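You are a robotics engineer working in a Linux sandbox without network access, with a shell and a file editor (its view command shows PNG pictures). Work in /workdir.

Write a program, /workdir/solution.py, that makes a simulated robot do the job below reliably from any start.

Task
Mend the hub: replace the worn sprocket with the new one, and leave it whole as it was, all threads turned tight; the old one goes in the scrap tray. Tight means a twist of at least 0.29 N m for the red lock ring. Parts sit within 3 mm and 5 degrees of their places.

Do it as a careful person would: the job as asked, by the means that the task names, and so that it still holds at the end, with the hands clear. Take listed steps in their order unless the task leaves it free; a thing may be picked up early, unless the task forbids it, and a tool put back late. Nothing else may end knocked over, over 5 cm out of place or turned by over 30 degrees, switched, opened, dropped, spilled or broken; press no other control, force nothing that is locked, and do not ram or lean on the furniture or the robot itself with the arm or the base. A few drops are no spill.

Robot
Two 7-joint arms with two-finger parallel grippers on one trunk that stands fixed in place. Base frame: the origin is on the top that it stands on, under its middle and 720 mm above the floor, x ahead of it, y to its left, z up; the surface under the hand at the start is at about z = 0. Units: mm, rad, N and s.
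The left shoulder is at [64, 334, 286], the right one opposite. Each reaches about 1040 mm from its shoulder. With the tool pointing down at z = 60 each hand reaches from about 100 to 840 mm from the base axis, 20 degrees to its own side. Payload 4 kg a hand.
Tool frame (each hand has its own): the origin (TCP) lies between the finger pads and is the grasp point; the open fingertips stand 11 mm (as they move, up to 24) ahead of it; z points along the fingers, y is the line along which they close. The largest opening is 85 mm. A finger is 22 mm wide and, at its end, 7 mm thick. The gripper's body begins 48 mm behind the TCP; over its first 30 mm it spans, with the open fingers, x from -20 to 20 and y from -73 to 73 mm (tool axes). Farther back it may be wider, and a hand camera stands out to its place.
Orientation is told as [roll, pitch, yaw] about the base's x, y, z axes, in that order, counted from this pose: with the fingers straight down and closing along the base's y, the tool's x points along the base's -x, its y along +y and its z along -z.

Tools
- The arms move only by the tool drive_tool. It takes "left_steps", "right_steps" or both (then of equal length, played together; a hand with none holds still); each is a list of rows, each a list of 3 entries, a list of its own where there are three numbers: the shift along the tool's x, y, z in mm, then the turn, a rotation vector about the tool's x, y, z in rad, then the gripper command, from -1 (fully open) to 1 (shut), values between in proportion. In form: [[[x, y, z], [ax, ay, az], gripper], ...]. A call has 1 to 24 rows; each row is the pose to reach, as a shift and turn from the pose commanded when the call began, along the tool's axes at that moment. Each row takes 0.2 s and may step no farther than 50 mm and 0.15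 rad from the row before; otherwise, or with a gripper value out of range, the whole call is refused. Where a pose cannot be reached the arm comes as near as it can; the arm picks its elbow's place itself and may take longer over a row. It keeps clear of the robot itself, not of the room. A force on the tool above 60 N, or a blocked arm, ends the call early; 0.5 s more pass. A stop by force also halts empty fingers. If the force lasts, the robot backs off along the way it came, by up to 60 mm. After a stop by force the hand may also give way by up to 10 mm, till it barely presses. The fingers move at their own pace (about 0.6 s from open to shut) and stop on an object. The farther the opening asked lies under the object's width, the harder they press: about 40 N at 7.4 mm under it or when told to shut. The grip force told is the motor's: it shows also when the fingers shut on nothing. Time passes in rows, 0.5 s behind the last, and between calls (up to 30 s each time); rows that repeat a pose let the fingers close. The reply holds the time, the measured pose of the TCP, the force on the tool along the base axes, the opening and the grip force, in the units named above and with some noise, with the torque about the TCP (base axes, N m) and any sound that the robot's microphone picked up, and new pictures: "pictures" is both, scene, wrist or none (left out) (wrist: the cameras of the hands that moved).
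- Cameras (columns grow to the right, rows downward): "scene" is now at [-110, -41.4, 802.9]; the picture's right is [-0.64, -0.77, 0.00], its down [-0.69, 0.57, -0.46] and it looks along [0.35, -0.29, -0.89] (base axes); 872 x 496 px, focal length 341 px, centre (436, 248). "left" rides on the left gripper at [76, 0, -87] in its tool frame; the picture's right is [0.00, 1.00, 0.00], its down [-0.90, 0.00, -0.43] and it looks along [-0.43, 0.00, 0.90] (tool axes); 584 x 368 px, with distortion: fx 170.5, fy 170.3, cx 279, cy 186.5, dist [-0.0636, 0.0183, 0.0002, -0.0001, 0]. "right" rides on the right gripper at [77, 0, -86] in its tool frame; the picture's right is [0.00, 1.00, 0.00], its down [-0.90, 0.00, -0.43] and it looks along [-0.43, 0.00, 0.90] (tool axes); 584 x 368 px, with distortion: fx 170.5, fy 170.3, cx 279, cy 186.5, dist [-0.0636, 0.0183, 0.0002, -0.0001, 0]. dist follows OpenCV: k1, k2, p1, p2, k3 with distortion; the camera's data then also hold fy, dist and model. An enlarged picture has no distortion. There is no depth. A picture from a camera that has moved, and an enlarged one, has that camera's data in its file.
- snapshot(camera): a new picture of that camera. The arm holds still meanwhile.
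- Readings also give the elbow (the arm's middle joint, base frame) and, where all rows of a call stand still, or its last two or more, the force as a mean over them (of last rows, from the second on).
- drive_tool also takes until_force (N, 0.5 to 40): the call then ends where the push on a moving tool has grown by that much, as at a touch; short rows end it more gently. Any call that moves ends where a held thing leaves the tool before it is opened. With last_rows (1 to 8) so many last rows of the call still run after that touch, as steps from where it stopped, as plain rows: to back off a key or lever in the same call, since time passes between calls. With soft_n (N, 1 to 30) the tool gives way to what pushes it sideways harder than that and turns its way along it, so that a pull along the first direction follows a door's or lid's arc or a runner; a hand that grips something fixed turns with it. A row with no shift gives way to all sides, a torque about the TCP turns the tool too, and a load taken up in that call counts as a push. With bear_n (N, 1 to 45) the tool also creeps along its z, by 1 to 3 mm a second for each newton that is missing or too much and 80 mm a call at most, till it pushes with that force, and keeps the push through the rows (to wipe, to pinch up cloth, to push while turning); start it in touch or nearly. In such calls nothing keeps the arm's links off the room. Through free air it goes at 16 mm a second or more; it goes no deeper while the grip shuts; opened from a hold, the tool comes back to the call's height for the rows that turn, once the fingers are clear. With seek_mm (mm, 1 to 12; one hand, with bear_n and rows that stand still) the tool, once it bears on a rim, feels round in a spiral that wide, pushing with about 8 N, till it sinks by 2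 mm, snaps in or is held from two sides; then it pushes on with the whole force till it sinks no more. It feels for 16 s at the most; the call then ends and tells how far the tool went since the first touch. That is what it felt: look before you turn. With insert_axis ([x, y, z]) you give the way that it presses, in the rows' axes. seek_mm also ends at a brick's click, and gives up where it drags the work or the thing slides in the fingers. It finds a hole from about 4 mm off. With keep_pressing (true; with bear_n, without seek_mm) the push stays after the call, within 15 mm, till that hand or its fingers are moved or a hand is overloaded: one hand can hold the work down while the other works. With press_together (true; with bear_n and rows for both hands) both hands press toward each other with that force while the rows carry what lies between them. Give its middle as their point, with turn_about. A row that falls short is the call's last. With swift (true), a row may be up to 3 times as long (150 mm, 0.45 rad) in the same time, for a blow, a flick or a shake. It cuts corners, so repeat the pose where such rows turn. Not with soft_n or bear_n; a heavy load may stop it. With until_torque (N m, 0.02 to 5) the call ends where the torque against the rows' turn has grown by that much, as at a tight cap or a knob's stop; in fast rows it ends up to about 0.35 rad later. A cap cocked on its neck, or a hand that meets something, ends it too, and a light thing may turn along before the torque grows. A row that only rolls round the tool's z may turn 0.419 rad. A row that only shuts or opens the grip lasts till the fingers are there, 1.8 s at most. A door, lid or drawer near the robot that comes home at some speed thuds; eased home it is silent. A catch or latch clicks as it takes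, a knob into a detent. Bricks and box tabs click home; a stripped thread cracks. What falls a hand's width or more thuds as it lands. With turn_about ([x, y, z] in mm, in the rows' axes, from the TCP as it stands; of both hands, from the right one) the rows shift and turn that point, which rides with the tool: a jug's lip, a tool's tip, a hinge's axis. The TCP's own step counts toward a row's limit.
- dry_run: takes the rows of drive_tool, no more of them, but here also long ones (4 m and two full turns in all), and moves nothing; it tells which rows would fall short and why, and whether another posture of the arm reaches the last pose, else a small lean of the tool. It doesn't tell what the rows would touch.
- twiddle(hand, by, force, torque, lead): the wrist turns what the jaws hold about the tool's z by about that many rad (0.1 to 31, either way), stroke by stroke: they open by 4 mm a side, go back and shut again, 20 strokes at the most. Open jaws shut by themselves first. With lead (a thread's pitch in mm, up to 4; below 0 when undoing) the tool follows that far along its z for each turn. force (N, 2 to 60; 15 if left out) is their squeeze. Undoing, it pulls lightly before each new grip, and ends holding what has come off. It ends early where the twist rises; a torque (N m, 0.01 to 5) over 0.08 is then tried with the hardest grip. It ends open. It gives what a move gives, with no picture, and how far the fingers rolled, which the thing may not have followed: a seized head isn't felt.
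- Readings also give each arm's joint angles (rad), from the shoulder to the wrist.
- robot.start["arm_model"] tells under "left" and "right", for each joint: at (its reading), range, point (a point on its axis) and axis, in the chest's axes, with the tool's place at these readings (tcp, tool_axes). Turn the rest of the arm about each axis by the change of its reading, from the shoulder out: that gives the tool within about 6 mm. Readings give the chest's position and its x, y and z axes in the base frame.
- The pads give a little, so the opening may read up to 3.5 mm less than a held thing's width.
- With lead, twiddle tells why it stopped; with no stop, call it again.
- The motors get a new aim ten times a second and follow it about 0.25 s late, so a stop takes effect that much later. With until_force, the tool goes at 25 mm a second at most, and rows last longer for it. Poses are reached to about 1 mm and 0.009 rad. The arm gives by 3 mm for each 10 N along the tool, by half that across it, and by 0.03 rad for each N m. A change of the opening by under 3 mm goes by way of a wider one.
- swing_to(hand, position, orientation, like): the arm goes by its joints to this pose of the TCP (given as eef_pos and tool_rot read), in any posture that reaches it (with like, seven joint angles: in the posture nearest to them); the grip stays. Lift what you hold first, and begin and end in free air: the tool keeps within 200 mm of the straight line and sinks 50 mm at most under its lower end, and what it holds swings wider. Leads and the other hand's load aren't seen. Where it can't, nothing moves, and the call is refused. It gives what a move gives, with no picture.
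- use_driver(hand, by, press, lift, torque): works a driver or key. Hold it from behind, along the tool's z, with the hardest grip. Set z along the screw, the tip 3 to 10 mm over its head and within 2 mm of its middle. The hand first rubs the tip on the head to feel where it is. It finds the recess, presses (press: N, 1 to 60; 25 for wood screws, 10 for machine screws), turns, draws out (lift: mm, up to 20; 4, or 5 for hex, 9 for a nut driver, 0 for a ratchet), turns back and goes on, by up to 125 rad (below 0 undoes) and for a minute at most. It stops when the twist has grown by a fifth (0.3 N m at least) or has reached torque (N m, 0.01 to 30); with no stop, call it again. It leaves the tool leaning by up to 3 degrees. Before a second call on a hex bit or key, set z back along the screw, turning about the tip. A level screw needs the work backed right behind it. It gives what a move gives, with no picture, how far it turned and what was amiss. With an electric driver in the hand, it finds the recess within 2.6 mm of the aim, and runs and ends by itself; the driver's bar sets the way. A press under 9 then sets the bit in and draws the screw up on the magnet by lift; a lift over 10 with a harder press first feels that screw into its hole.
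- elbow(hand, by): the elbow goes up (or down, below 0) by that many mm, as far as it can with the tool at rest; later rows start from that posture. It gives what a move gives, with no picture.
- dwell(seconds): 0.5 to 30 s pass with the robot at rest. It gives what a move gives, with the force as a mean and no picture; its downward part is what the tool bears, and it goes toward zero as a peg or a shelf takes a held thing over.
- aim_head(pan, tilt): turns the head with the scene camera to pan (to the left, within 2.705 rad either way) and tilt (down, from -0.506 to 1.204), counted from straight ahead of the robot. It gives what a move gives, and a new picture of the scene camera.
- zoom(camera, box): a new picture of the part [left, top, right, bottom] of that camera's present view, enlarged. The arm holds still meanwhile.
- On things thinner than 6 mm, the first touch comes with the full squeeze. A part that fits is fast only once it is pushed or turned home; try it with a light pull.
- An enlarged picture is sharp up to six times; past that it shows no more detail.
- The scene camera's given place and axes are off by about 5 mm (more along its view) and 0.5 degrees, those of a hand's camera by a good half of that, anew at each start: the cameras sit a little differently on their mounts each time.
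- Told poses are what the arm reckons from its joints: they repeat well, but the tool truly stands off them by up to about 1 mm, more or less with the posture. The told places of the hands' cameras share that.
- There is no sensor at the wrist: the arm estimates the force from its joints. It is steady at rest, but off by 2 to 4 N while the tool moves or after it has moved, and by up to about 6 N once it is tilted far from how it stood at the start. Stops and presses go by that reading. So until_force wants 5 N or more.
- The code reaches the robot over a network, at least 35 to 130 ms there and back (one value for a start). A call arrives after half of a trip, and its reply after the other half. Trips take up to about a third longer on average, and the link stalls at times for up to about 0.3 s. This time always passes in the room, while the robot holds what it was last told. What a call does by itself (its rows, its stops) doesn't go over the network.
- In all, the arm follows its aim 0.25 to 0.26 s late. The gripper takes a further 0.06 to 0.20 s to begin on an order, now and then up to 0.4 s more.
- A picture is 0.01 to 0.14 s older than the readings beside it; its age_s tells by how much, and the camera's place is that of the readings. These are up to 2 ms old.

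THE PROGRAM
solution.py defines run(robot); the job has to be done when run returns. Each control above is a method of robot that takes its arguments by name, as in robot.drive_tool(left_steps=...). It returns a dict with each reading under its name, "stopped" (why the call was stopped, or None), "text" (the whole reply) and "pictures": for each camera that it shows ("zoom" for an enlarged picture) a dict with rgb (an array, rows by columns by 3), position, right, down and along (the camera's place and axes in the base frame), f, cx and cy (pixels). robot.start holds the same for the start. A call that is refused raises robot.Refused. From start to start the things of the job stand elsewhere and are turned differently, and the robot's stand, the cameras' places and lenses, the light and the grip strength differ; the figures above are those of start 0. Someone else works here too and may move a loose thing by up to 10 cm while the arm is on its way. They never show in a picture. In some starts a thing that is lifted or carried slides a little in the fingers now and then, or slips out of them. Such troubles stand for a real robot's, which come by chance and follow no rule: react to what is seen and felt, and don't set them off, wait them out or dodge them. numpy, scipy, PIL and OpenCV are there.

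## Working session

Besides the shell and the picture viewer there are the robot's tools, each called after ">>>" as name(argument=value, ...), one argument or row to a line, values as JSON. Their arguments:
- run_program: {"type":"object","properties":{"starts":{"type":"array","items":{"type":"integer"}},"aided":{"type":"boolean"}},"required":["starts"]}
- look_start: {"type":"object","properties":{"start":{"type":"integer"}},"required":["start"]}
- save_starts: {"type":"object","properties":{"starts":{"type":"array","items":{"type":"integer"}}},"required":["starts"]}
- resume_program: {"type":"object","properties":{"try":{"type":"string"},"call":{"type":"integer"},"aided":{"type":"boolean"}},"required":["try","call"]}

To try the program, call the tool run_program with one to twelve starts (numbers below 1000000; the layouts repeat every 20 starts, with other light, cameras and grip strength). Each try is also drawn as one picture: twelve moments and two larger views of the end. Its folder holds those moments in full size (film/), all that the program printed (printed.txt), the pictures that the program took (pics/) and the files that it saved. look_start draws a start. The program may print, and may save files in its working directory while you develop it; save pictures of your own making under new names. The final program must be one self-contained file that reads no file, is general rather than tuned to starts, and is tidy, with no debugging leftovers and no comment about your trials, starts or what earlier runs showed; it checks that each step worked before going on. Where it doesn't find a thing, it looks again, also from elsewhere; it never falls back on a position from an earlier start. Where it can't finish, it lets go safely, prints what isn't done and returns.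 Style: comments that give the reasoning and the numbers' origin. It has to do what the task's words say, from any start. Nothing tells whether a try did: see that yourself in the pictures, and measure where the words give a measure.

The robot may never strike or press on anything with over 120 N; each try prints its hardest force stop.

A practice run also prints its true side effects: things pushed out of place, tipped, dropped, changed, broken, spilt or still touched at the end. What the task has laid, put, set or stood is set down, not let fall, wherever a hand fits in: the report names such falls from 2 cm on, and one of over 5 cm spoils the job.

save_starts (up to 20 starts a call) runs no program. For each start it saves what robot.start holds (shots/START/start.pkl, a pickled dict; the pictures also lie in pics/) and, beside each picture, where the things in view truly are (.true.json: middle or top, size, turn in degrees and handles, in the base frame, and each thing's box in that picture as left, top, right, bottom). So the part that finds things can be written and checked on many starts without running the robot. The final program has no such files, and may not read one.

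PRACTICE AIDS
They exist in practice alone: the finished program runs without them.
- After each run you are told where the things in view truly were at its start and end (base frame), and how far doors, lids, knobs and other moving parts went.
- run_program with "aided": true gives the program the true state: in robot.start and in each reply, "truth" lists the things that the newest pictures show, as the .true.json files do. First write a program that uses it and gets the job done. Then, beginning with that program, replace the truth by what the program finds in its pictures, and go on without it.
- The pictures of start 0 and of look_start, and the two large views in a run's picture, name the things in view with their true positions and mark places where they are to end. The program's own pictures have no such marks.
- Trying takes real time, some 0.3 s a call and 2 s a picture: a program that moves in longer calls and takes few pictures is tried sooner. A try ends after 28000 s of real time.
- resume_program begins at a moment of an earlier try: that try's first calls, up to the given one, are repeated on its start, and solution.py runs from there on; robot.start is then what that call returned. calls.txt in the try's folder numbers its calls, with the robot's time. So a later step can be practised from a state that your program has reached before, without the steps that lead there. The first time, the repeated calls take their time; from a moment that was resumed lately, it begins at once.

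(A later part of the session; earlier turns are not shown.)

```bash
cd /workdir/dev; cat src/p1*; cat src/p2*
```

```text
"""Mend the hub: ring off, guard off, worn sprocket to the tray, new sprocket on, guard on, ring tight.

The head camera finds the parts and the free room; the hand cameras measure each part just before it is
gripped, while it is held and after it is let go. Units are mm, rad, N and N m. A pose is a 4 x 4 matrix
in the base frame, and the bench top is z = 0.
"""
import contextlib
import copy
import itertools
import math

import cv2
import numpy as np
from scipy import ndimage
from scipy.spatial.transform import Rotation


class Trouble(Exception):
    """A step did not work, for the reason given."""


class Lost(Trouble):
    """A part is not where it was last seen."""

    def __init__(self, part):
        super().__init__(f"the {part.name} is not in sight")
        self.part = part


# ---------------------------------------------------------------------------------------------- geometry

UP = np.array([0.0, 0.0, 1.0])
SIXTH = math.pi / 3


def turn(vector):
    return Rotation.from_rotvec(vector).as_matrix()


def pose(position=(0, 0, 0), axes=np.eye(3)):
    matrix = np.eye(4)
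    matrix[:3, :3], matrix[:3, 3] = axes, position
    return matrix


def level(xy, z, yaw=0.0):
    return pose((xy[0], xy[1], z), turn(yaw * UP))


def nudge(move):
    """The pose that shifts by the first three numbers and turns by the rotation vector of the last three."""
    return pose(move[:3], turn(move[3:]))


def six(matrix):
    """The six numbers of which nudge makes this pose."""
    return np.r_[matrix[:3, 3], Rotation.from_matrix(matrix[:3, :3]).as_rotvec()]


def raised(matrix, by):
    return pose(by * UP) @ matrix


def apply(matrix, points):
    """Points moved by a pose, or a list of points moved by each of many poses."""
    shift = matrix[:3, 3] if matrix.ndim == 2 else matrix[..., None, :3, 3]
    return points @ np.swapaxes(matrix[..., :3, :3], -1, -2) + shift


def inverse(matrix):
    return np.linalg.inv(matrix)


def yaw_of(matrix):
    return math.atan2(matrix[1, 0], matrix[0, 0])


def tilt_of(matrix):
    return math.acos(min(1.0, abs(matrix[2, 2])))


def wrap(angle, period=2 * math.pi):
    return (angle + period / 2) % period - period / 2


def apart(a, b):
    """The distance between two poses, seen from above."""
    return float(np.linalg.norm(a[:2, 3] - b[:2, 3]))


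def around(count, start=0.0):
    """Horizontal unit vectors, evenly spread."""
    angles = start + np.arange(count) * 2 * math.pi / count
    return np.column_stack([np.cos(angles), np.sin(angles), np.zeros(count)])


# ------------------------------------------------------------------------------------------------- parts

def circle(middle, radius, wall):
    """The edge of a hole (radius above 0) or a rim (below 0): points, normals, wall height, curvature."""
    out = around(max(12, int(min(abs(radius), 40) * 3.5)))
    return np.asarray(middle) + abs(radius) * out, -np.sign(radius) * out, wall, max(1 / radius, 0.0)


def side(out, distance, length, wall):
    """A straight outer edge, told like a circle."""
    points = distance * out + np.outer(np.linspace(-length / 2, length / 2, 40), np.cross(UP, out))
    return points, np.tile(out, (len(points), 1)), wall, 0.0


class Part:
    """A flat part as the cameras see it. Its origin is the middle of its top; normals point off the material."""

    def __init__(self, name, radius, height, edges, face, period=0.0):
        self.name, self.radius, self.height = name, radius, height
        self.face = face        # points on the top, for its colour
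        self.period = period    # the turn after which it looks the same; 0 for a round part
        self.points, self.normals = (np.vstack([edge[i] for edge in edges]) for i in (0, 1))
        self.walls, self.bends = (np.concatenate([np.full(len(edge[0]), edge[i]) for edge in edges])
                                  for i in (2, 3))

    def outline(self, eye):
        """The points and normals of the edges that show from eye (part frame).

        A wall that faces away shows its upper edge. One that faces the eye shows its lower edge, unless the
        near side of a narrow hole hides that, and its upper edge too where the two lie 2.5 mm apart.
        """
        ray = eye - self.points
        slant = ray[:, :2] * (self.walls / (ray[:, 2] + self.walls))[:, None]
        facing = (slant * self.normals[:, :2]).sum(1)
        lower = (facing > 0) & ((slant ** 2).sum(1) * self.bends < 1.6 * facing)
        upper = (facing <= 0) | (facing > 2.5)
        return (np.vstack([self.points[upper], (self.points - np.outer(self.walls, UP))[lower]]),
                np.vstack([self.normals[upper], self.normals[lower]]))


def plate(name, radius, height, sheet, hole_circle, hole, rim):
    """Six big holes (the first on the x axis), six pin holes between them, and the bore."""
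    edges = [circle((0, 0, 0), 20.35, height)] + ([circle((0, 0, 0), -radius, sheet)] if rim else [])
    edges += [circle(hole_circle * out, hole, sheet) for out in around(6)]
    edges += [circle(31.0 * out, 4.4, height) for out in around(6, SIXTH / 2)]
    face = np.vstack([28 * around(6), 45 * around(6, SIXTH / 2), 60 * around(6, SIXTH / 2)])
    part = Part(name, radius, height, edges, face, SIXTH)
    part.hole_circle, part.hole = hole_circle, hole
    return part


# Sizes as measured on the parts. A sprocket's teeth make no circle, so only its holes are fitted.
GUARD = plate("chain guard", 82.0, 9.0, 3.0, 56.0, 12.5, rim=True)
WORN = plate("worn sprocket", 73.5, 4.0, 4.0, 52.1, 11.0, rim=False)
NEW = plate("new sprocket", 73.5, 4.0, 4.0, 52.1, 11.0, rim=False)
RING = Part("lock ring", 28.0, 16.0, [circle((0, 0, 0), -27.55, 16.0), circle((0, 0, 0), 18.4, 0.0)],
            22.5 * around(12))
AXLE = Part("axle", 18.0, 10.0, [circle((0, 0, 0), -18.0, 10.0)], 8 * around(6))
TRAY = Part("scrap tray", 135.0, 25.0, [side(out, 100.0, 170.0, 25.0) for out in around(4)],
            np.vstack([90 * around(4), 115 * around(4, math.pi / 4)]), math.pi / 2)


# ------------------------------------------------------------------------------------------------ vision

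class View:
    """A picture with its camera; mount corrects the camera's told pose, in the camera's own axes."""

    def __init__(self, picture, mount=np.eye(4)):
        axes = np.column_stack([picture[key] for key in ("right", "down", "along")])
        self.told = pose(picture["position"], Rotation.from_matrix(axes).as_matrix())
        self.pose = self.told @ mount
        self.focal = np.array([picture["f"], picture.get("fy") or picture["f"]])
        self.centre = np.array([picture["cx"], picture["cy"]])
        self.radial = picture["dist"][:2] if picture.get("dist") is not None else (0.0, 0.0)
        self.size = np.array(picture["rgb"].shape[1::-1])
        self.rgb = cv2.GaussianBlur(np.asarray(picture["rgb"], np.float32), (0, 0), 0.7)

    def pixels(self, local):
        """Pixel places of points given in the camera's axes; what lies behind it falls outside."""
        flat = local[..., :2] / np.maximum(local[..., 2:], 1.0)
        r2 = np.minimum((flat ** 2).sum(-1, keepdims=True), 4.0)
        spots = flat * (1 + r2 * (self.radial[0] + r2 * self.radial[1])) * self.focal + self.centre
        return np.where(local[..., 2:] > 1.0, spots, -1.0)

    def project(self, points):
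        return self.pixels(apply(inverse(self.pose), points))

    def inside(self, spots):
        return ((spots > 2) & (spots < self.size - 2)).all(-1)

    def sample(self, image, spots):
        spots = np.clip(spots, -2, 2000).astype(np.float32) - 0.5
        return cv2.remap(image, spots, None, cv2.INTER_LINEAR, borderMode=cv2.BORDER_REPLICATE)

    def reds(self):
        """The same view with red things white and all else black (gold reaches 0.2 here, red starts at 0.35)."""
        redness = (self.rgb[..., :1] - self.rgb[..., 1:2]) / (self.rgb.sum(-1, keepdims=True) + 10)
        other = copy.copy(self)
        other.rgb = cv2.GaussianBlur(np.repeat(np.clip((redness - 0.22) * 10, 0, 1) * 200, 3, -1), (0, 0), 1.0)
        return other

    def colour(self, part, at):
        """The middle colour of a part's top face."""
        return np.median(self.sample(self.rgb, self.project(apply(at, part.face))[None])[0], axis=0)


def grid(half, step):
    """Points of a square about the origin; the first index runs along x, the second along y."""
    ticks = np.arange(-half, half + step / 2, step)
    x, y = np.meshgrid(ticks, ticks, indexing="ij")
    return np.stack([x, y, np.zeros_like(x)], -1)


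def search(view, part, plane, half, step, count=1):
    """The likeliest poses of a part whose top lies in the xy plane of a pose, within half of its origin.

    The picture is laid flat on that plane, and the directions of its edges are matched with the part's.
    Angles are doubled, so it does not matter which side of an edge is the brighter.
    """
    view = view.reds() if part in (RING, TRAY) and step >= 2 else view
    reach = int(part.radius / step) + 2
    points = grid(half + reach * step, step)
    spots = view.project(apply(plane, points))
    # In logarithms an edge is as strong in shadow as in light; the offset keeps dark grain down.
    flat = cv2.GaussianBlur(np.log(view.sample(view.rgb, spots) + 25), (0, 0), 0.7)
    gx, gy = np.gradient(flat, axis=(0, 1))
    field = ((gx + 1j * gy) ** 2).sum(-1) / ((gx ** 2 + gy ** 2).sum(-1) + 0.03 ** 2) * view.inside(spots)
    yaws = np.arange(0, part.period, math.radians(5)) if part.period else [0.0]
    scores = []
    for yaw in yaws:
        cells = np.rint(part.points @ turn(yaw * UP).T / step).astype(int)[:, :2] + reach
        kernel = np.zeros((2 * reach + 1,) * 2, complex)
        np.add.at(kernel, tuple(cells.T), ((part.normals @ [1, 1j, 0]) * np.exp(1j * yaw)) ** 2)
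        scores.append(sum(cv2.filter2D(np.float32(take(field)), -1, np.float32(take(kernel)))
                          for take in (np.real, np.imag)))
    scores = np.array(scores)[:, reach:-reach, reach:-reach]
    best, points = scores.max(0), points[reach:-reach, reach:-reach]
    peaks = np.argwhere(best == ndimage.maximum_filter(best, reach))
    peaks = peaks[np.argsort(-best[tuple(peaks.T)])[:count]]
    return [plane @ level(points[i, j], 0, yaws[scores[:, i, j].argmax()]) for i, j in peaks]


def find_edges(view, part, at, reach):
    """Looks across the expected outline, reach px either way, for the strongest edge.

    Gives the outline's points (part frame), the edges' pixels, the normals there, and a weight each.
    """
    points, normals = part.outline(apply(inverse(at), view.pose[:3, 3]))
    spots = view.project(apply(at, points))
    along = view.project(apply(at, points + 0.5 * np.cross(UP, normals))) - spots
    across = along[:, ::-1] * [1, -1] / np.maximum(np.linalg.norm(along, axis=1, keepdims=True), 1e-9)
    offsets = np.arange(-reach - 1, reach + 1.25, 0.5)
    profile = view.sample(view.rgb, spots[:, None] + offsets[:, None] * across[:, None])
    change = profile[:, 2:] - profile[:, :-2]
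    slope = np.linalg.norm(change, axis=-1)
    strength = np.linalg.norm(change / (profile[:, 1:-1] + 25), axis=-1)[:, 1:-1]
    crest = (slope[:, 1:-1] >= slope[:, 2:]) & (slope[:, 1:-1] > slope[:, :-2])
    merit = crest * np.minimum(strength, 0.3) * np.exp(-(offsets[2:-2] / reach) ** 2)
    rows, k = np.arange(len(points)), merit.argmax(1)
    before, peak, after = (slope[rows, k + i] for i in range(3))
    offset = offsets[k + 2] + 0.25 * np.clip((before - after) / (before - 2 * peak + after - 1e-6), -1, 1)
    # A change of 3 % a pixel is the grain of the picture; from 8 % on it is a plain edge.
    weight = np.clip(((crest * strength)[rows, k] - 0.03) / 0.05, 0, 1) * view.inside(spots)
    return points, spots + offset[:, None] * across, across, weight


def misfit(view, camera, at, edges):
    points, spots, across, weight = edges
    return ((view.pixels(apply(inverse(camera) @ at, points)) - spots) * across).sum(1) * weight


def solve(errors, doubts, scale):
    """Gauss-Newton from zero. Errors well over scale count for little; doubts say how far each unknown may be off."""
    doubts = np.asarray(doubts, float)
    x = np.zeros(len(doubts))
    base = errors(x)
    slopes = np.column_stack([(errors(step) - base) * 100 for step in np.diag(doubts / 100)])
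    for _ in range(12):
        weights = 1 / (1 + ((base + slopes @ x) / scale) ** 2) ** 2
        x = np.linalg.solve(slopes.T * weights @ slopes + np.eye(len(x)), -slopes.T * weights @ base)
    return x * doubts


ALL, SLIDE = (0, 1, 2, 3, 4, 5), (0, 1, 5)
SEEN = 0.33     # of a part's outline; fingers hide some of a true one, and chance gives a false one about 0.2


def fit(view, part, at, free=ALL, doubt=4.0):
    """Refines a pose that is right within doubt mm; free lists the freedoms (of x, y, z and turns about them).

    Gives the pose and the share of the outline that lies on an edge of the picture.
    """
    view = view.reds() if part is TRAY else view
    axes = np.eye(6)[[i for i in free if i != 5 or part.period]]
    px_per_mm = view.focal[0] / np.linalg.norm(at[:3, 3] - view.pose[:3, 3])
    for reach in np.ceil(np.geomspace(max(doubt * px_per_mm, 2), 1.99, 7)):
        edges = find_edges(view, part, at, reach)
        at = at @ nudge(solve(lambda x: misfit(view, view.pose, at @ nudge(x @ axes), edges),
                              axes @ [5, 5, 5, 0.1, 0.1, 0.1], reach / 2) @ axes)
    edges = find_edges(view, part, at, 3.0)
    on_edge = np.abs(misfit(view, view.pose, at, edges)) < 1.0 * edges[3]
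    return at, float((edges[3] * on_edge).mean())


def aligned(at, like, part):
    """Of the poses that look the same as at, the one that is turned most like the given one."""
    offset = yaw_of(inverse(at) @ like)
    return at @ level((0, 0), 0, offset - wrap(offset, part.period) if part.period else offset)


def has_colour(view, part, at):
    """Tells the parts apart where their shapes do not: (R - B) / (R + B) is 0.7 on gold and 0.25 on brown."""
    red, green, blue = view.colour(part, at)
    if part in (RING, TRAY):
        return red - green > 0.2 * (red + green + blue)
    return (red - blue > 0.45 * (red + blue)) == (part is NEW)


def best_fit(view, part, guesses, free, doubt=4.0):
    """The best of the fits from several guesses that has the part's colour, and its share of the outline."""
    fits = [fit(view, part, guess, free, doubt) for guess in guesses]
    return max(((at, share * has_colour(view, part, at)) for at, share in fits), key=lambda found: found[1])


def fit_mount(views, part, fits, at):
    """The camera's true pose on its mount and a level part's place, from views at several rolls of the hand.

    An error of the mount turns with the hand and the part does not, which tells the two apart;
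    the part's known height gives the error along the view.
    """
    edges = [find_edges(view, part, aligned(found, at, part), 2.0) for view, found in zip(views, fits)]
    mount, slide = np.eye(4), np.eye(6)[list(SLIDE)]
    for scale in (30.0, 3.0, 1.0):
        x = solve(lambda x: np.concatenate([misfit(view, view.told @ mount @ nudge(x[:6]), at @ nudge(x[6:] @ slide), seen)
                                            for view, seen in zip(views, edges)]),
                  [3, 3, 3, 0.003, 0.003, 0.001, 20, 20, 0.1], scale)
        mount, at = mount @ nudge(x[:6]), at @ nudge(x[6:] @ slide)
    return mount, at
```

```bash
cd /workdir/dev; cat src/p3*; cat src/p4*
```

```text
# -------------------------------------------------------------------------------------------- arms and room

# The arm of robot.start["arm_model"] in closed form: its joints turn about z and y by turns.
HANDS = ("left", "right")
SHOULDER = {"left": np.array([60.0, 330.0, 286.0]), "right": np.array([60.0, -330.0, 286.0])}
SIGNS = {"left": np.array([-1, 1, 1, 1, 1, 1, 1]), "right": np.array([1, 1, -1, 1, -1, 1, -1])}
UPPER_ARM, FOREARM, WRIST_TO_TCP = 420.8, 314.3, 309.5
LIMITS = np.array([3.05, 2.2, 3.05, 2.53, 3.05, 2.04, 3.05])

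# Balls (x, y, z, radius) that cover the hand from the knuckles back, with its two cameras, in the tool frame.
HAND_BALLS = np.array([[0, 50, -55, 23], [0, -50, -55, 23], [0, 0, -85, 38], [0, 0, -125, 42], [0, 0, -170, 47],
                       [0, 0, -215, 47], [0, 0, -260, 50], [76, 0, -95, 25], [50, 25, -155, 30],
                       [50, -25, -155, 30]], float)
# Balls that cover the mast of the head, with its foot, and the column under each shoulder.
MAST_BALLS = np.vstack([np.linspace([0, 0, 90, 38], [-130, 0, 730, 38], 14), [0, 0, 40, 72], [45, 0, 85, 40]])
COLUMN_BALLS = {hand: np.linspace([x, y, 30, 55], [x, y, z, 55], 5) for hand, (x, y, z) in SHOULDER.items()}


def hinges(first, *angles):
    """The product of turns about z and y by turns, the first about axis number first."""
    axes = np.eye(3)
    for n, angle in enumerate(angles):
        vectors = np.multiply.outer(angle, np.eye(3)[first if n % 2 == 0 else 3 - first])
        axes = axes @ turn(vectors.reshape(-1, 3)).reshape(np.shape(angle) + (3, 3))
    return axes


def forward(hand, joints):
    """Elbow, wrist, TCP and tool axes for joint angles (..., 7)."""
    a = np.moveaxis(joints * SIGNS[hand], -1, 0)
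    upper = hinges(2, a[0], a[1])
    fore = upper @ hinges(2, a[2], a[3])
    tool = fore @ hinges(2, a[4], a[5], a[6] + math.pi)
    elbow = SHOULDER[hand] + UPPER_ARM * upper[..., 2]
    wrist = elbow + FOREARM * fore[..., 2]
    return elbow, wrist, wrist + WRIST_TO_TCP * tool[..., 2], tool


def backward(hand, tools, swivel, flip):
    """Joint angles along ways of tool poses (..., n, 4, 4), with the third joint at swivel.

    flip is the sign of the sixth joint. The angles run on without jumps, so they may leave their range.
    """
    x, y, z = np.moveaxis(tools[..., :3, 3] - WRIST_TO_TCP * tools[..., :3, 2] - SHOULDER[hand], -1, 0)
    a3 = np.full_like(x, swivel * SIGNS[hand][2])
    a4 = np.arccos(np.clip((x * x + y * y + z * z - UPPER_ARM ** 2 - FOREARM ** 2) / (2 * UPPER_ARM * FOREARM), -1, 1))
    aside = FOREARM * np.sin(a4) * np.sin(a3)
    out = np.sqrt(np.maximum(x * x + y * y - aside ** 2, 0))
    a1 = np.arctan2(y, x) - np.arctan2(aside, out)
    a2 = np.arctan2(out, z) - np.arctan2(FOREARM * np.sin(a4) * np.cos(a3), UPPER_ARM + FOREARM * np.cos(a4))
    a4 = np.where(out > 0, a4, math.pi)     # nearer to the shoulder's axis than this swivel can reach
    m = np.swapaxes(hinges(2, a1, a2, a3, a4), -1, -2) @ tools[..., :3, :3] @ turn(math.pi * UP)
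    a5 = np.arctan2(flip * m[..., 1, 2], flip * m[..., 0, 2])
    a6 = flip * np.arccos(np.clip(m[..., 2, 2], -1, 1))
    a7 = np.arctan2(flip * m[..., 2, 1], -flip * m[..., 2, 0])
    return np.unwrap(wrap(np.stack([a1, a2, a3, a4, a5, a6, a7], -1) * SIGNS[hand]), axis=-2)


def lifted(hand, joints, height):
    """The postures in which the TCP rises straight up to a height, if it stands lower."""
    tool = pose(*forward(hand, joints)[2:])
    if tool[2, 3] >= height:
        return joints[None]
    tools = np.array([raised(tool, by) for by in np.linspace(0, height - tool[2, 3], 6)])
    return backward(hand, tools, joints[2], math.copysign(1, joints[5]))


def joint_room(joints):
    """How far ways (..., n, 7) keep from the joints' ends, a stretched elbow and a straight wrist."""
    ends = (LIMITS - np.abs(joints)).min(-1)
    return np.minimum(ends, np.minimum(joints[..., 3] - 0.3, np.abs(joints[..., 5]) - 0.1)).min(-1)


def arm_balls(hand, joints):
    """Balls (..., 20, 4) that cover hand, forearm and upper arm."""
    elbow, wrist, tcp, axes = (value[..., None, :] if value.shape == np.shape(joints)[:-1] + (3,) else value
                               for value in forward(hand, joints))
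    shares = np.linspace(0, 0.8, 5)[:, None]
    middles = np.concatenate([tcp + HAND_BALLS[:, :3] @ np.swapaxes(axes, -1, -2), wrist + shares * (elbow - wrist),
                              elbow + shares * (SHOULDER[hand] - elbow)], -2)
    radii = np.broadcast_to(np.r_[HAND_BALLS[:, 3], [52.0] * 10], middles.shape[:-1])
    return np.concatenate([middles, radii[..., None]], -1)


def gap(balls, others):
    """The least gap between each of balls (..., 4) and any of others (n, 4)."""
    middles = balls[..., :3]
    squares = (middles ** 2).sum(-1)[..., None] + (others[:, :3] ** 2).sum(-1) - 2 * middles @ others[:, :3].T
    return (np.sqrt(np.maximum(squares, 0)) - others[:, 3]).min(-1) - balls[..., 3]


def blobs(mask, least):
    """The connected patches of a mask that have at least so many cells, thin lines and specks left out."""
    labels, count = ndimage.label(ndimage.binary_opening(mask, np.ones((3, 3))))
    return [labels == n for n in range(1, count + 1) if (labels == n).sum() >= least]


def hull(masks, shape):
    """The convex hull of the given patches together."""
    filled = np.zeros(shape, np.uint8)
    if masks:
        cv2.fillConvexPoly(filled, cv2.convexHull(np.argwhere(np.any(masks, 0))[:, ::-1].astype(np.int32)), 1)
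    return filled > 0


class Room:
    """A map from one picture of the head: where the bench is bare, and where something tall or a wall stands.

    known are balls around the robot and the parts; what they hide is neither bare nor an obstacle.
    """
    STEP, HALF, MIDDLE = 10.0, 900.0, np.array([300.0, 0.0, 0.0])
    TALL = 270.0    # all else on the bench counts as high as the leaflet

    def __init__(self, view, hub, known):
        self.cells = grid(self.HALF, self.STEP) + self.MIDDLE
        spots = view.project(self.cells)
        logs = np.log(cv2.GaussianBlur(view.rgb, (0, 0), 1.2) + 8)
        layers = np.dstack([logs[..., 0] - logs[..., 2], logs[..., 1], np.hypot(*np.gradient(logs.mean(-1)))])
        warmth, light, rough = np.moveaxis(view.sample(layers, spots), -1, 0)
        rays = self.cells - view.pose[:3, 3]
        rays /= np.linalg.norm(rays, axis=-1, keepdims=True)
        sights = known[:, :3] - view.pose[:3, 3]
        hidden = ((sights ** 2).sum(1) - (rays @ sights.T) ** 2 < (known[:, 3] + 18) ** 2).any(-1)
        plain = view.inside(spots) & (rough < 0.03)
        near = np.linalg.norm(self.cells[..., :2] - hub[:2, 3], axis=-1) < 350
        # The bench is the coolest plain surface near the hub; floor, paper and arms are 0.13 or more warmer.
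        sample = plain & near & ~hidden
        tint = np.percentile(warmth[sample], 30)
        like = plain & (np.abs(warmth - tint) < 0.07)
        like &= light > np.median(light[sample & like]) - 0.5
        patches = [patch for patch in blobs(like, 40) if (patch & near).any()]
        bare, bench = np.any(patches, 0), hull(patches, like.shape)
        tall = np.zeros_like(bare)
        for patch in blobs(bench & view.inside(spots) & ~like & ~hidden, 100):
            tall |= hull([patch], like.shape)
        wall = hull(blobs(~bench & view.inside(spots) & ~hidden & (warmth > tint + 0.5), 400), like.shape)
        self.ranges = {name: ndimage.distance_transform_edt(~mask) * self.STEP if mask.any() else
                       np.full(mask.shape, self.HALF) for name, mask in
                       (("bare", ~bare), ("tall", tall), ("wall", wall))}

    def range(self, name, points):
        """The level distance from points to the nearest cell that is not bare, or is tall, or is wall."""
        index = np.rint((points[..., :2] - self.cells[0, 0, :2]) / self.STEP)
        index = np.clip(index, 0, len(self.cells) - 1).astype(int)
        return self.ranges[name][index[..., 0], index[..., 1]]

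    def gap(self, balls):
        above = np.maximum(balls[..., 2] - self.TALL, 0)
        return np.minimum(np.hypot(self.range("tall", balls), above), self.range("wall", balls)) - balls[..., 3]


# ---------------------------------------------------------------------------------------------- planning

# Heights of the parts' tops where they belong: the stack on the hub, the new sprocket on its rest, the tray.
ON_HUB = {WORN: 62.0, NEW: 62.0, GUARD: 71.0, RING: 87.0}
AXLE_TOP, AXLE_SHOULDER = 83.0, 81.0
ON_REST, TRAY_FLOOR = 23.0, 4.0
PITCH, THREAD = 1.5, 6.0    # of the ring's thread: its lead in one turn, and its length
STROKE = 4.4                # of the wrist's 6.1 rad of roll; the rest is room to spare
LEAN = math.radians(30)     # enough for a finger's corner to enter a hole; more is often out of reach
DEPTH = 5.2                 # of that corner under a plate's top: through the sheet and a little more
RING_HOLD = 7.0             # of the TCP over the ring's top: the fingertips stay 3 mm short of what it lies on
TOUCH = 8.0                 # N; the force reading is off by up to 4 N on the move
AIMED_TWIST, PROVEN_TWIST = 0.6, 0.45   # N m; 0.29 is asked, and a mean of readings is off by about 0.06
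DOWN = np.diag([-1.0, 1.0, -1.0])


def finger_reach(opening):
    """How far the fingertips stand ahead of the TCP: they swing on 57.5 mm links, 11 mm ahead when open."""
    return math.sqrt(57.5 ** 2 - (opening / 2 - 5.5) ** 2) - 33.0


def grip_width(part):
    """The opening that is read when the fingers hold the part."""
    return 55.0 if part is RING else part.hole_circle * math.sqrt(3) - 2 * part.hole


def free_width(part):
    """The opening at which the fingers pass the part by 5 mm a side, and still stand free in a plate's holes."""
    return grip_width(part) + 11.0


def grips(part):
    """The tool poses, in the part's frame, in which it can be gripped.

    The ring is taken from above by its rim.
    A plate is wider than the gripper opens. The hand leans, puts the lower corner of each
    finger into one of two big holes that lie 120 degrees apart, and squeezes the web between
    them. That line passes close to the plate's middle, and the camera looks straight down on the bore.
    """
    if part is RING:
        return [level((0, 0), 0, n * SIXTH / 2) @ pose(RING_HOLD * UP, DOWN) for n in range(12)]
    axes = turn([0, -LEAN, 0]) @ turn(math.pi * UP) @ DOWN
    # The finger's section with the plate's top reaches farther ahead of the corner than behind it.
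    corner = np.array([-part.hole_circle / 2 - 0.8 * DEPTH / math.tan(2 * LEAN), 0, -DEPTH])
    grip = pose(corner + axes @ [11.0, 0, -finger_reach(grip_width(part))], axes)
    return [level((0, 0), 0, n * SIXTH) @ grip for n in range(6)]


def rolled(tool, angles):
    return np.array([tool @ nudge([0, 0, 0, 0, 0, angle]) for angle in angles])


class Planner:
    """Knows where things are, and rates ways of the hands by their room to the joints' ends and to obstacles."""
    SWIVELS = (0.0, 0.5, -0.5, 1.0, -1.0)

    def __init__(self):
        self.room = None
        self.hub = None         # the guard's pose as it was found on the hub
        self.at = {}            # the last seen pose of each part and of the tray
        self.joints = {}        # the posture of each arm while it waits
        self.failed = []        # (hand, tool pose) of what did not work
        self.bumps = []         # (x, y, radius, top) of what was felt where the bench seemed bare

    def on_hub(self, part):
        return apart(self.at[part], self.hub) < 8 and tilt_of(self.at[part]) < 0.25

    def posts(self, but=()):
        """Upright cylinders (x, y, radius, top) around the things on the bench."""
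        plates = any(self.on_hub(part) for part in (WORN, NEW, GUARD) if part not in but)
        posts = [[*self.hub[:2, 3], 82.0 if plates else 45.0, AXLE_TOP], [*self.hub[:2, 3], 100.0, 22.0]]
        posts += [[*at[:2, 3], part.radius, at[2, 3] + part.radius * math.sin(tilt_of(at))]
                  for part, at in self.at.items() if part not in but]
        return np.array(posts + self.bumps)

    def clearance(self, hand, joints):
        """The least gap of an arm along ways of joint angles (..., n, 7)."""
        other = HANDS[hand == "left"]
        balls, posts = arm_balls(hand, joints), self.posts()
        aside = np.linalg.norm(balls[..., None, :2] - posts[:, :2], axis=-1) - posts[:, 2]
        over = np.hypot(np.maximum(aside, 0), np.maximum(balls[..., 2:3] - posts[:, 3], 0)).min(-1) - balls[..., 3]
        body = gap(balls, np.vstack([MAST_BALLS, COLUMN_BALLS[other], arm_balls(other, self.joints[other])]))
        # The things on the bench are known to a few mm, so less room will do there.
        least = np.minimum(np.minimum(self.room.gap(balls), body), over * 3).min(-1)
        return np.minimum(least, gap(balls[..., :13, :], COLUMN_BALLS[hand]).min(-1)).min(-1)

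    def rate(self, hand, tools, swivel, flip):
        """The cost of ways of tool poses (..., n, 4, 4): 0 with room to spare, infinite where they don't go."""
        joints = backward(hand, tools, swivel, flip)
        spare, clear = joint_room(joints), self.clearance(hand, joints)
        cost = (1 - np.minimum(spare / 0.4, 1)) ** 2 + 2 * (1 - np.minimum(clear / 60, 1)) ** 2
        for failed_hand, tool in self.failed:
            if failed_hand == hand:
                same = (np.abs(tools - tool)[..., :3, :] < [0.25, 0.25, 0.25, 40]).all((-1, -2))
                cost = cost + 0.6 * same.any(-1)
        return np.where((spare > 0.02) & (clear > 5), cost, np.inf)

    def options(self, tools, handicaps):
        """All (cost, hand, number of the way, swivel, flip) for ways of tool poses, the cheapest first."""
        found = [(cost + 0.15 * abs(swivel) + 0.05 * (flip < 0) + handicap, hand, n, swivel, flip)
                 for hand, handicap in handicaps.items() for swivel in self.SWIVELS for flip in (1, -1)
                 for n, cost in enumerate(self.rate(hand, tools, swivel, flip)) if cost < np.inf]
        return sorted(found)

    def spots(self, part):
        """Places to put a part by, on bare bench and away from the other things, with a cost each."""
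        cells, posts = self.room.cells[::2, ::2].reshape(-1, 3), self.posts(but=[part])
        free = (np.linalg.norm(cells[:, None, :2] - posts[:, :2], axis=-1) - posts[:, 2]).min(1)
        free = np.minimum(free, self.room.range("bare", cells)) - max(part.radius, 55.0)
        costs = np.linalg.norm(cells[:, :2] - self.hub[:2, 3], axis=1) / 400 + (1 - np.minimum(free / 50, 1))
        found = []
        for n in np.argsort(costs):
            if free[n] > 12 and all(np.linalg.norm(cells[n] - cell) > 70 for cell, _ in found):
                found.append((cells[n], costs[n]))
                if len(found) == 14:
                    break
        return found

    def goals(self, part, place):
        """The poses in which a part may be put on the "hub", in the "tray" or on the "bench", and their costs."""
        if place == "hub":
            count = 12 if part is RING else 6
            top = ON_HUB[part] + THREAD * (part is RING)
            # Any sixth of a turn fits the pins; the guard goes back as it was if the arm allows it.
            return (np.array([level(self.hub[:2, 3], top, yaw_of(self.hub) + n * 2 * math.pi / count)
                              for n in range(count)]), 1.5 * (np.arange(count) > 0) * (part is GUARD))
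        spots = self.spots(part) if place == "bench" else [(self.at[TRAY][:2, 3], 0.0)]
        if not spots:
            raise Trouble(f"there is no bare bench for the {part.name}")
        top = part.height + TRAY_FLOOR * (place == "tray")
        return (np.array([level(xy, top, n * SIXTH / 3) for xy, _ in spots for n in range(18)]),
                np.repeat([cost for _, cost in spots], 18))

    def carries(self, part, start, goals):
        """Ways of a part from start to each goal (goals, 14, 4, 4) and their costs.

        They run straight and level, and as low as the things on the way allow, so that a slip is a short fall.
        """
        shares, posts = np.linspace(0, 1, 12), self.posts(but=[part])
        moves = goals[:, :2, 3] - start[:2, 3]
        turns = wrap(np.arctan2(goals[:, 1, 0], goals[:, 0, 0]) - yaw_of(start))
        xy = start[:2, 3] + shares[:, None] * moves[:, None]
        near = np.linalg.norm(xy[..., None, :] - posts[:, :2], axis=-1) < posts[:, 2] + part.radius + 25
        need = np.maximum((near * posts[:, 3]).max(-1), TRAY.height) + 15 + part.height
        spans = np.abs(shares - shares[:, None]) * np.linalg.norm(moves, axis=1)[:, None, None]
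        ways = np.tile(np.eye(4), xy.shape[:2] + (1, 1))
        ways[..., :3, :3] = hinges(2, yaw_of(start) + np.outer(turns, shares))
        ways[..., :2, 3], ways[..., 2, 3] = xy, (need[:, None] - 1.5 * spans).max(-1)
        balls = np.insert(apply(ways, part.radius * around(10)), 3, 0.0, axis=-1)
        clear = np.minimum(self.room.gap(balls), gap(balls, np.vstack([MAST_BALLS, *COLUMN_BALLS.values()])))
        # Where the part lies and where it belongs there is room for it, however tight.
        clear = clear[:, 1:-1].min((1, 2))
        costs = np.where(clear > 5, (1 - np.minimum(clear / 40, 1)) ** 2 + 0.15 * np.abs(turns), np.inf)
        return np.concatenate([np.tile(start, (len(goals), 1, 1, 1)), ways, goals[:, None]], 1), costs

    def plan_take(self, part, place, handicaps):
        """The hand, grip, swivel and flip with which a part is best taken, given where it is to go."""
        start, holds = self.at[part], grips(part)
        goals, goal_costs = self.goals(part, place)
        ways, way_costs = self.carries(part, start, goals)
        tools = np.array([[start @ grip, raised(start @ grip, 60)] for grip in holds])
        best = (np.inf,)
        for cost, hand, n, swivel, flip in self.options(tools, handicaps)[:24 if place == "bench" else None]:
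            if cost + goal_costs.min() < best[0]:
                total = self.rate(hand, ways @ holds[n], swivel, flip) + goal_costs + way_costs
                best = min(best, (total.min() + cost, hand, n, swivel, flip))
        if best[0] == np.inf:
            raise Trouble(f"no hand can bring the {part.name} to the {place}")
        return best[1], holds[best[2]], best[3], best[4]
```

```bash
cd /workdir/dev; cat src/p5*
```

```text
# ------------------------------------------------------------------------------------- moving and looking

class Body(Planner):
    """Moves the hands and finds the parts."""

    def __init__(self, robot):
        super().__init__()
        self.robot, self.state = robot, dict(robot.start)
        self.hand = None                            # the one hand that is away from its rest
        self.opening = dict.fromkeys(HANDS, 85.0)   # as last asked
        self.lenses = {camera: View(picture) for camera, picture in robot.start["pictures"].items()}
        self.riding = {hand: inverse(self.tool(hand)) @ self.lenses[hand].told for hand in HANDS}
        self.mounts = {}                            # of the cameras that have been calibrated

    def call(self, control, **arguments):
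        try:
            reply = getattr(self.robot, control)(**arguments)
        except self.robot.Refused as refusal:
            raise Trouble(f"{control} was refused: {refusal}") from None
        self.state.update(reply)
        trace(self, control, arguments, reply)  #DBG
        return reply

    def tool(self, hand=None):
        hand = hand or self.hand
        return pose(self.state[hand + "_eef_pos"],
                    Rotation.from_euler("xyz", self.state[hand + "_tool_rot"]).as_matrix() @ DOWN)

    def angles(self, hand=None):
        return np.array(self.state[(hand or self.hand) + "_joint angles"])

    def rows(self, moves, hand=None):
        """The argument of drive_tool for moves of six numbers each."""
        hand = hand or self.hand
        grip = 1 - 2 * self.opening[hand] / 85
        return {hand + "_steps": [[list(map(float, move[:3])), list(map(float, move[3:])), grip] for move in moves]}

    def play(self, moves, **options):
        """Plays up to 24 moves; tells whether they were ended by the force or the torque asked."""
        stop = self.call("drive_tool", **self.rows(moves), **options)["stopped"]
        if stop and not (options and "asked" in stop):
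            raise Trouble(stop)
        return bool(stop)

    def drive(self, *tools, step=30.0, **options):
        """Moves the tool in straight lines through poses, by step mm a row; tells whether it touched."""
        way = [self.tool()]
        for tool in tools:
            move = six(inverse(way[-1]) @ tool)
            # The turn keeps pace with the shift as for a point 350 mm from the TCP.
            count = math.ceil(max(np.linalg.norm(move[:3]), 350 * np.linalg.norm(move[3:]), 1e-3) / step)
            way += [way[-1] @ nudge(move * (n + 1) / count) for n in range(count)]
        for first in range(1, len(way), 24):
            piece = way[first:first + 24]
            if self.play([six(inverse(self.tool()) @ tool) for tool in piece], **options):
                return True
            if np.any(np.abs(six(inverse(self.tool()) @ piece[-1])) > [10, 10, 10, 0.05, 0.05, 0.05]):
                raise Trouble("the arm falls short of a pose")
        return False

    def settle(self, tool, step=15.0):
        """Goes to a pose and corrects what the arm missed it by."""
        for _ in range(3):
            self.drive(tool, step=step)
            if np.linalg.norm(self.tool()[:3, 3] - tool[:3, 3]) < 0.45:
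                break

    def roll(self, angle, step=0.4, pitch=0.0, **options):
        """Turns the tool about its z, following a thread of that pitch; tells whether the torque ended it."""
        count = math.ceil(abs(angle) / step)
        return self.play(np.outer(np.arange(1, count + 1) * angle / count, [0, 0, pitch / (2 * math.pi), 0, 0, 1]),
                         **options)

    def set_fingers(self, opening):
        """Opens or shuts the hand and gives the width that it reads then."""
        self.opening[self.hand] = opening
        self.play(np.zeros((2, 6)))
        return self.state[self.hand + "_gripper_width"]

    def retract(self):
        """Draws both hands up and back to their shoulders, out of the head's view and each other's way."""
        rows = {}
        for hand in HANDS:
            tool = self.tool(hand)
            out = (tool[:3, 3] - SHOULDER[hand]) * [1, 1, 0]
            rest = SHOULDER[hand] * [1, 1, 0] + 260 * out / np.linalg.norm(out) + 480 * UP
            rows.update(self.rows(np.linspace(0, np.r_[apply(inverse(tool), rest), 0, 0, 0], 21)[1:], hand))
        self.call("drive_tool", **rows)
        self.joints = {hand: self.angles(hand) for hand in HANDS}

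    def travel(self, goal):
        """Brings the empty hand to a posture: straight up, across by the joints, and straight down.

        The lowest way with room to spare is taken; the long way leads through the arm's rest.
        """
        hand, routes = self.hand, []
        for vias, height in itertools.product(([], [self.joints[hand]]), (160.0, 260.0, 360.0, 460.0)):
            up, down = (lifted(hand, joints, height) for joints in (self.angles(), goal))
            stations = [up[-1], *vias, down[-1]]
            across = np.vstack([np.linspace(a, b, 24) for a, b in zip(stations, stations[1:])])
            fingers = np.insert(forward(hand, across)[2], 3, 50.0, axis=-1)
            clear = min(self.clearance(hand, np.vstack([up, across, down])), self.room.gap(fingers).min(),
                        3 * (fingers[:, 2].min() - 120))
            if min(joint_room(up[-1:]), joint_room(down[-1:])) > 0 or height == 160:
                routes.append((min(clear, 50) - height / 200 - 5 * len(vias), up, stations, down))
        merit, up, stations, down = max(routes, key=lambda route: route[0])
        log('travel', merit, forward(hand, stations[-1])[2], len(stations), goal)  #DBG
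        if merit < 0:
            raise Trouble(f"the {hand} hand has no clear way")
        rise = forward(hand, up[-1])[2][2] - forward(hand, up[0])[2][2]
        if rise > 5:
            self.drive(raised(self.tool(), rise), step=40)
        for a, b in zip(stations, stations[1:]):
            # In swings of up to 1.5 rad the arm keeps to the way that was checked.
            for joints in np.linspace(a, b, math.ceil(np.abs(b - a)[:6].max() / 1.5 + 1e-6) + 1)[1:]:
                position, axes = forward(hand, joints)[2:]
                stop = self.call("swing_to", hand=hand, position=position.tolist(), like=joints.tolist(),
                                 orientation=Rotation.from_matrix(axes @ DOWN).as_euler("xyz").tolist())["stopped"]
                if stop:
                    raise Trouble(stop)
        self.drive(pose(*forward(hand, goal)[2:]), step=40)

    def use(self, hand):
        """Makes a hand, or none, the working one; the one that worked before goes to its rest."""
        if self.hand not in (None, hand):
            self.travel(self.joints[self.hand])
        self.hand = hand

    def reach(self, hand, tool, swivel, flip):
        """Brings a hand over a pose, high enough to see the part and all around it."""
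        self.use(hand)
        self.travel(backward(hand, raised(tool, max(160 - tool[2, 3], 40))[None], swivel, flip)[0])

    def snapshot(self, camera):
        picture = self.call("snapshot", camera=camera)["pictures"][camera]
        self.lenses[camera] = View(picture, self.mounts.get(camera, np.eye(4)))
        return self.lenses[camera]

    def zoom(self, camera, at, radius):
        """An enlarged picture of the disc of that radius about a pose."""
        lens, mount = copy.copy(self.lenses[camera]), self.mounts.get(camera, np.eye(4))
        if camera in HANDS:
            lens.pose = self.tool(camera) @ self.riding[camera] @ mount
        spots = lens.project(apply(at, radius * around(12)))
        half = np.clip((np.ptp(spots, axis=0) / lens.size).max(), 1 / 6, 1) * lens.size / 2
        middle = np.clip((spots.min(0) + spots.max(0)) / 2, half, lens.size - half)
        box = np.r_[middle - half, middle + half].tolist()
        return View(self.call("zoom", camera=camera, box=box)["pictures"]["zoom"], mount)

    def in_tray(self, at):
        return TRAY in self.at and np.abs(apply(inverse(self.at[TRAY]), at[:3, 3])[:2]).max() < 90

    def tops(self, part, at):
        """The heights that a part's top can have where it lies flat."""
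        if apart(at, self.hub) < 8:
            return [] if part is RING else [ON_HUB[part]]
        return [part.height + TRAY_FLOOR * self.in_tray(at)] + [ON_REST] * (part is NEW)

    def measure(self, camera, part, guess):
        """The pose of a part that lies within 25 mm of a guess, or None if it is not seen there."""
        view = self.zoom(camera, guess, part.radius + 20)
        # From the head a part's size tells too little about its height.
        free = ALL if camera in HANDS and part is not TRAY else SLIDE
        guesses = [guess, *search(view, part, guess, 25, 1.25 if camera in HANDS else 2.0)]
        found, share = best_fit(view, part, guesses, free)
        log('measure', camera, part.name, show(found), 'share %.2f' % share, truth(self, part, found))  #DBG
        if share < SEEN or found[2, 3] < part.height - 8:
            return None
        # A part that lies flat has a known height, and its place is found better with that.
        for top in self.tops(part, found) if free is ALL else []:
            if abs(found[2, 3] - top) < 3.5 and tilt_of(found) < 0.07:
                found = fit(view, part, level(found[:2, 3], top, yaw_of(found)), SLIDE, 2.0)[0]
        return aligned(found, guess, part)

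    def sight(self, camera, part, middle, half, tops):
        """Searches a square about a point for a part with its top at one of some heights; None if in vain."""
        view, step = self.snapshot(camera), 4.0 if part is TRAY else 2.5
        guesses = [search(view, part, level(middle, top), half, step, count=3) for top in tops]
        for guess in itertools.chain(*zip(*guesses)):
            found = self.measure(camera, part, guess)
            if found is not None:
                return found
        return None

    def locate(self, part):
        """Measures a part with the working hand's camera, also if it was moved by up to 130 mm; gives how far."""
        old = self.at[part]
        found = self.measure(self.hand, part, old)
        if found is None:
            found = self.sight(self.hand, part, old[:2, 3], 130, sorted({round(old[2, 3]), round(part.height)}))
        if found is None:
            raise Lost(part)
        self.at[part] = aligned(found, old, part)
        return np.linalg.norm(apply(self.at[part], part.face) - apply(old, part.face), axis=1).max()

    def scan(self, part, tops):
        """Searches the whole bench for a part with the head, which turns further where that is in vain."""
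        pan, tilt = self.robot.start["head pan, tilt"]
        for aside in (None, 0.0, 0.5, -0.5, 1.0, -1.0):
            if aside is not None:
                self.call("aim_head", pan=float(np.clip(pan + aside, -2.7, 2.7)), tilt=min(tilt, 1.2))
            found = self.sight("scene", part, (450, 0), 650, tops)
            if found is not None:
                self.at[part] = found
                return
        raise Trouble(f"the {part.name} is nowhere to be seen")

    def calibrate(self, hand, part):
        """Finds how a hand's camera sits on its mount, from three views of a plate that lies flat."""
        at = self.at[part]
        aims = [at @ pose(axes=axes) @ nudge([0, 0, -130, 0, 0, n * SIXTH / 2])
                for axes in [DOWN] + [grip[:3, :3] for grip in grips(part)] for n in range(12)]
        options = self.options(np.array([rolled(aim, np.linspace(0, 4, 9)) for aim in aims]), {hand: 0.0})
        if not options:
            raise Trouble(f"the {hand} hand cannot look at the {part.name}")
        _, _, n, swivel, flip = min(options, key=lambda option: option[0] + 0.2 * (option[2] >= 12))
        self.use(hand)
        self.travel(backward(hand, aims[n][None], swivel, flip)[0])
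        self.locate(part)
        views = [self.zoom(hand, self.at[part], part.radius + 20)]
        for _ in range(2):
            self.roll(2.0)
            views.append(self.zoom(hand, self.at[part], part.radius + 20))
        fits = [best_fit(view, part, search(view, part, self.at[part], 20, 1.25), ALL) for view in views]
        flat = level(self.at[part][:2, 3], at[2, 3], yaw_of(self.at[part]))
        mount, flat = fit_mount(views, part, [found for found, _ in fits], flat)
        log('calibrate', hand, [round(share, 2) for _, share in fits], six(mount) * [1, 1, 1, 57, 57, 57], show(flat), truth(self, part, flat))  #DBG
        if min(share for _, share in fits) < SEEN or np.linalg.norm(mount[:3, 3]) > 12:
            self.failed.append((hand, aims[n]))
            raise Trouble(f"the {hand} camera's views of the {part.name} disagree")
        self.mounts[hand], self.at[part] = mount, flat
```

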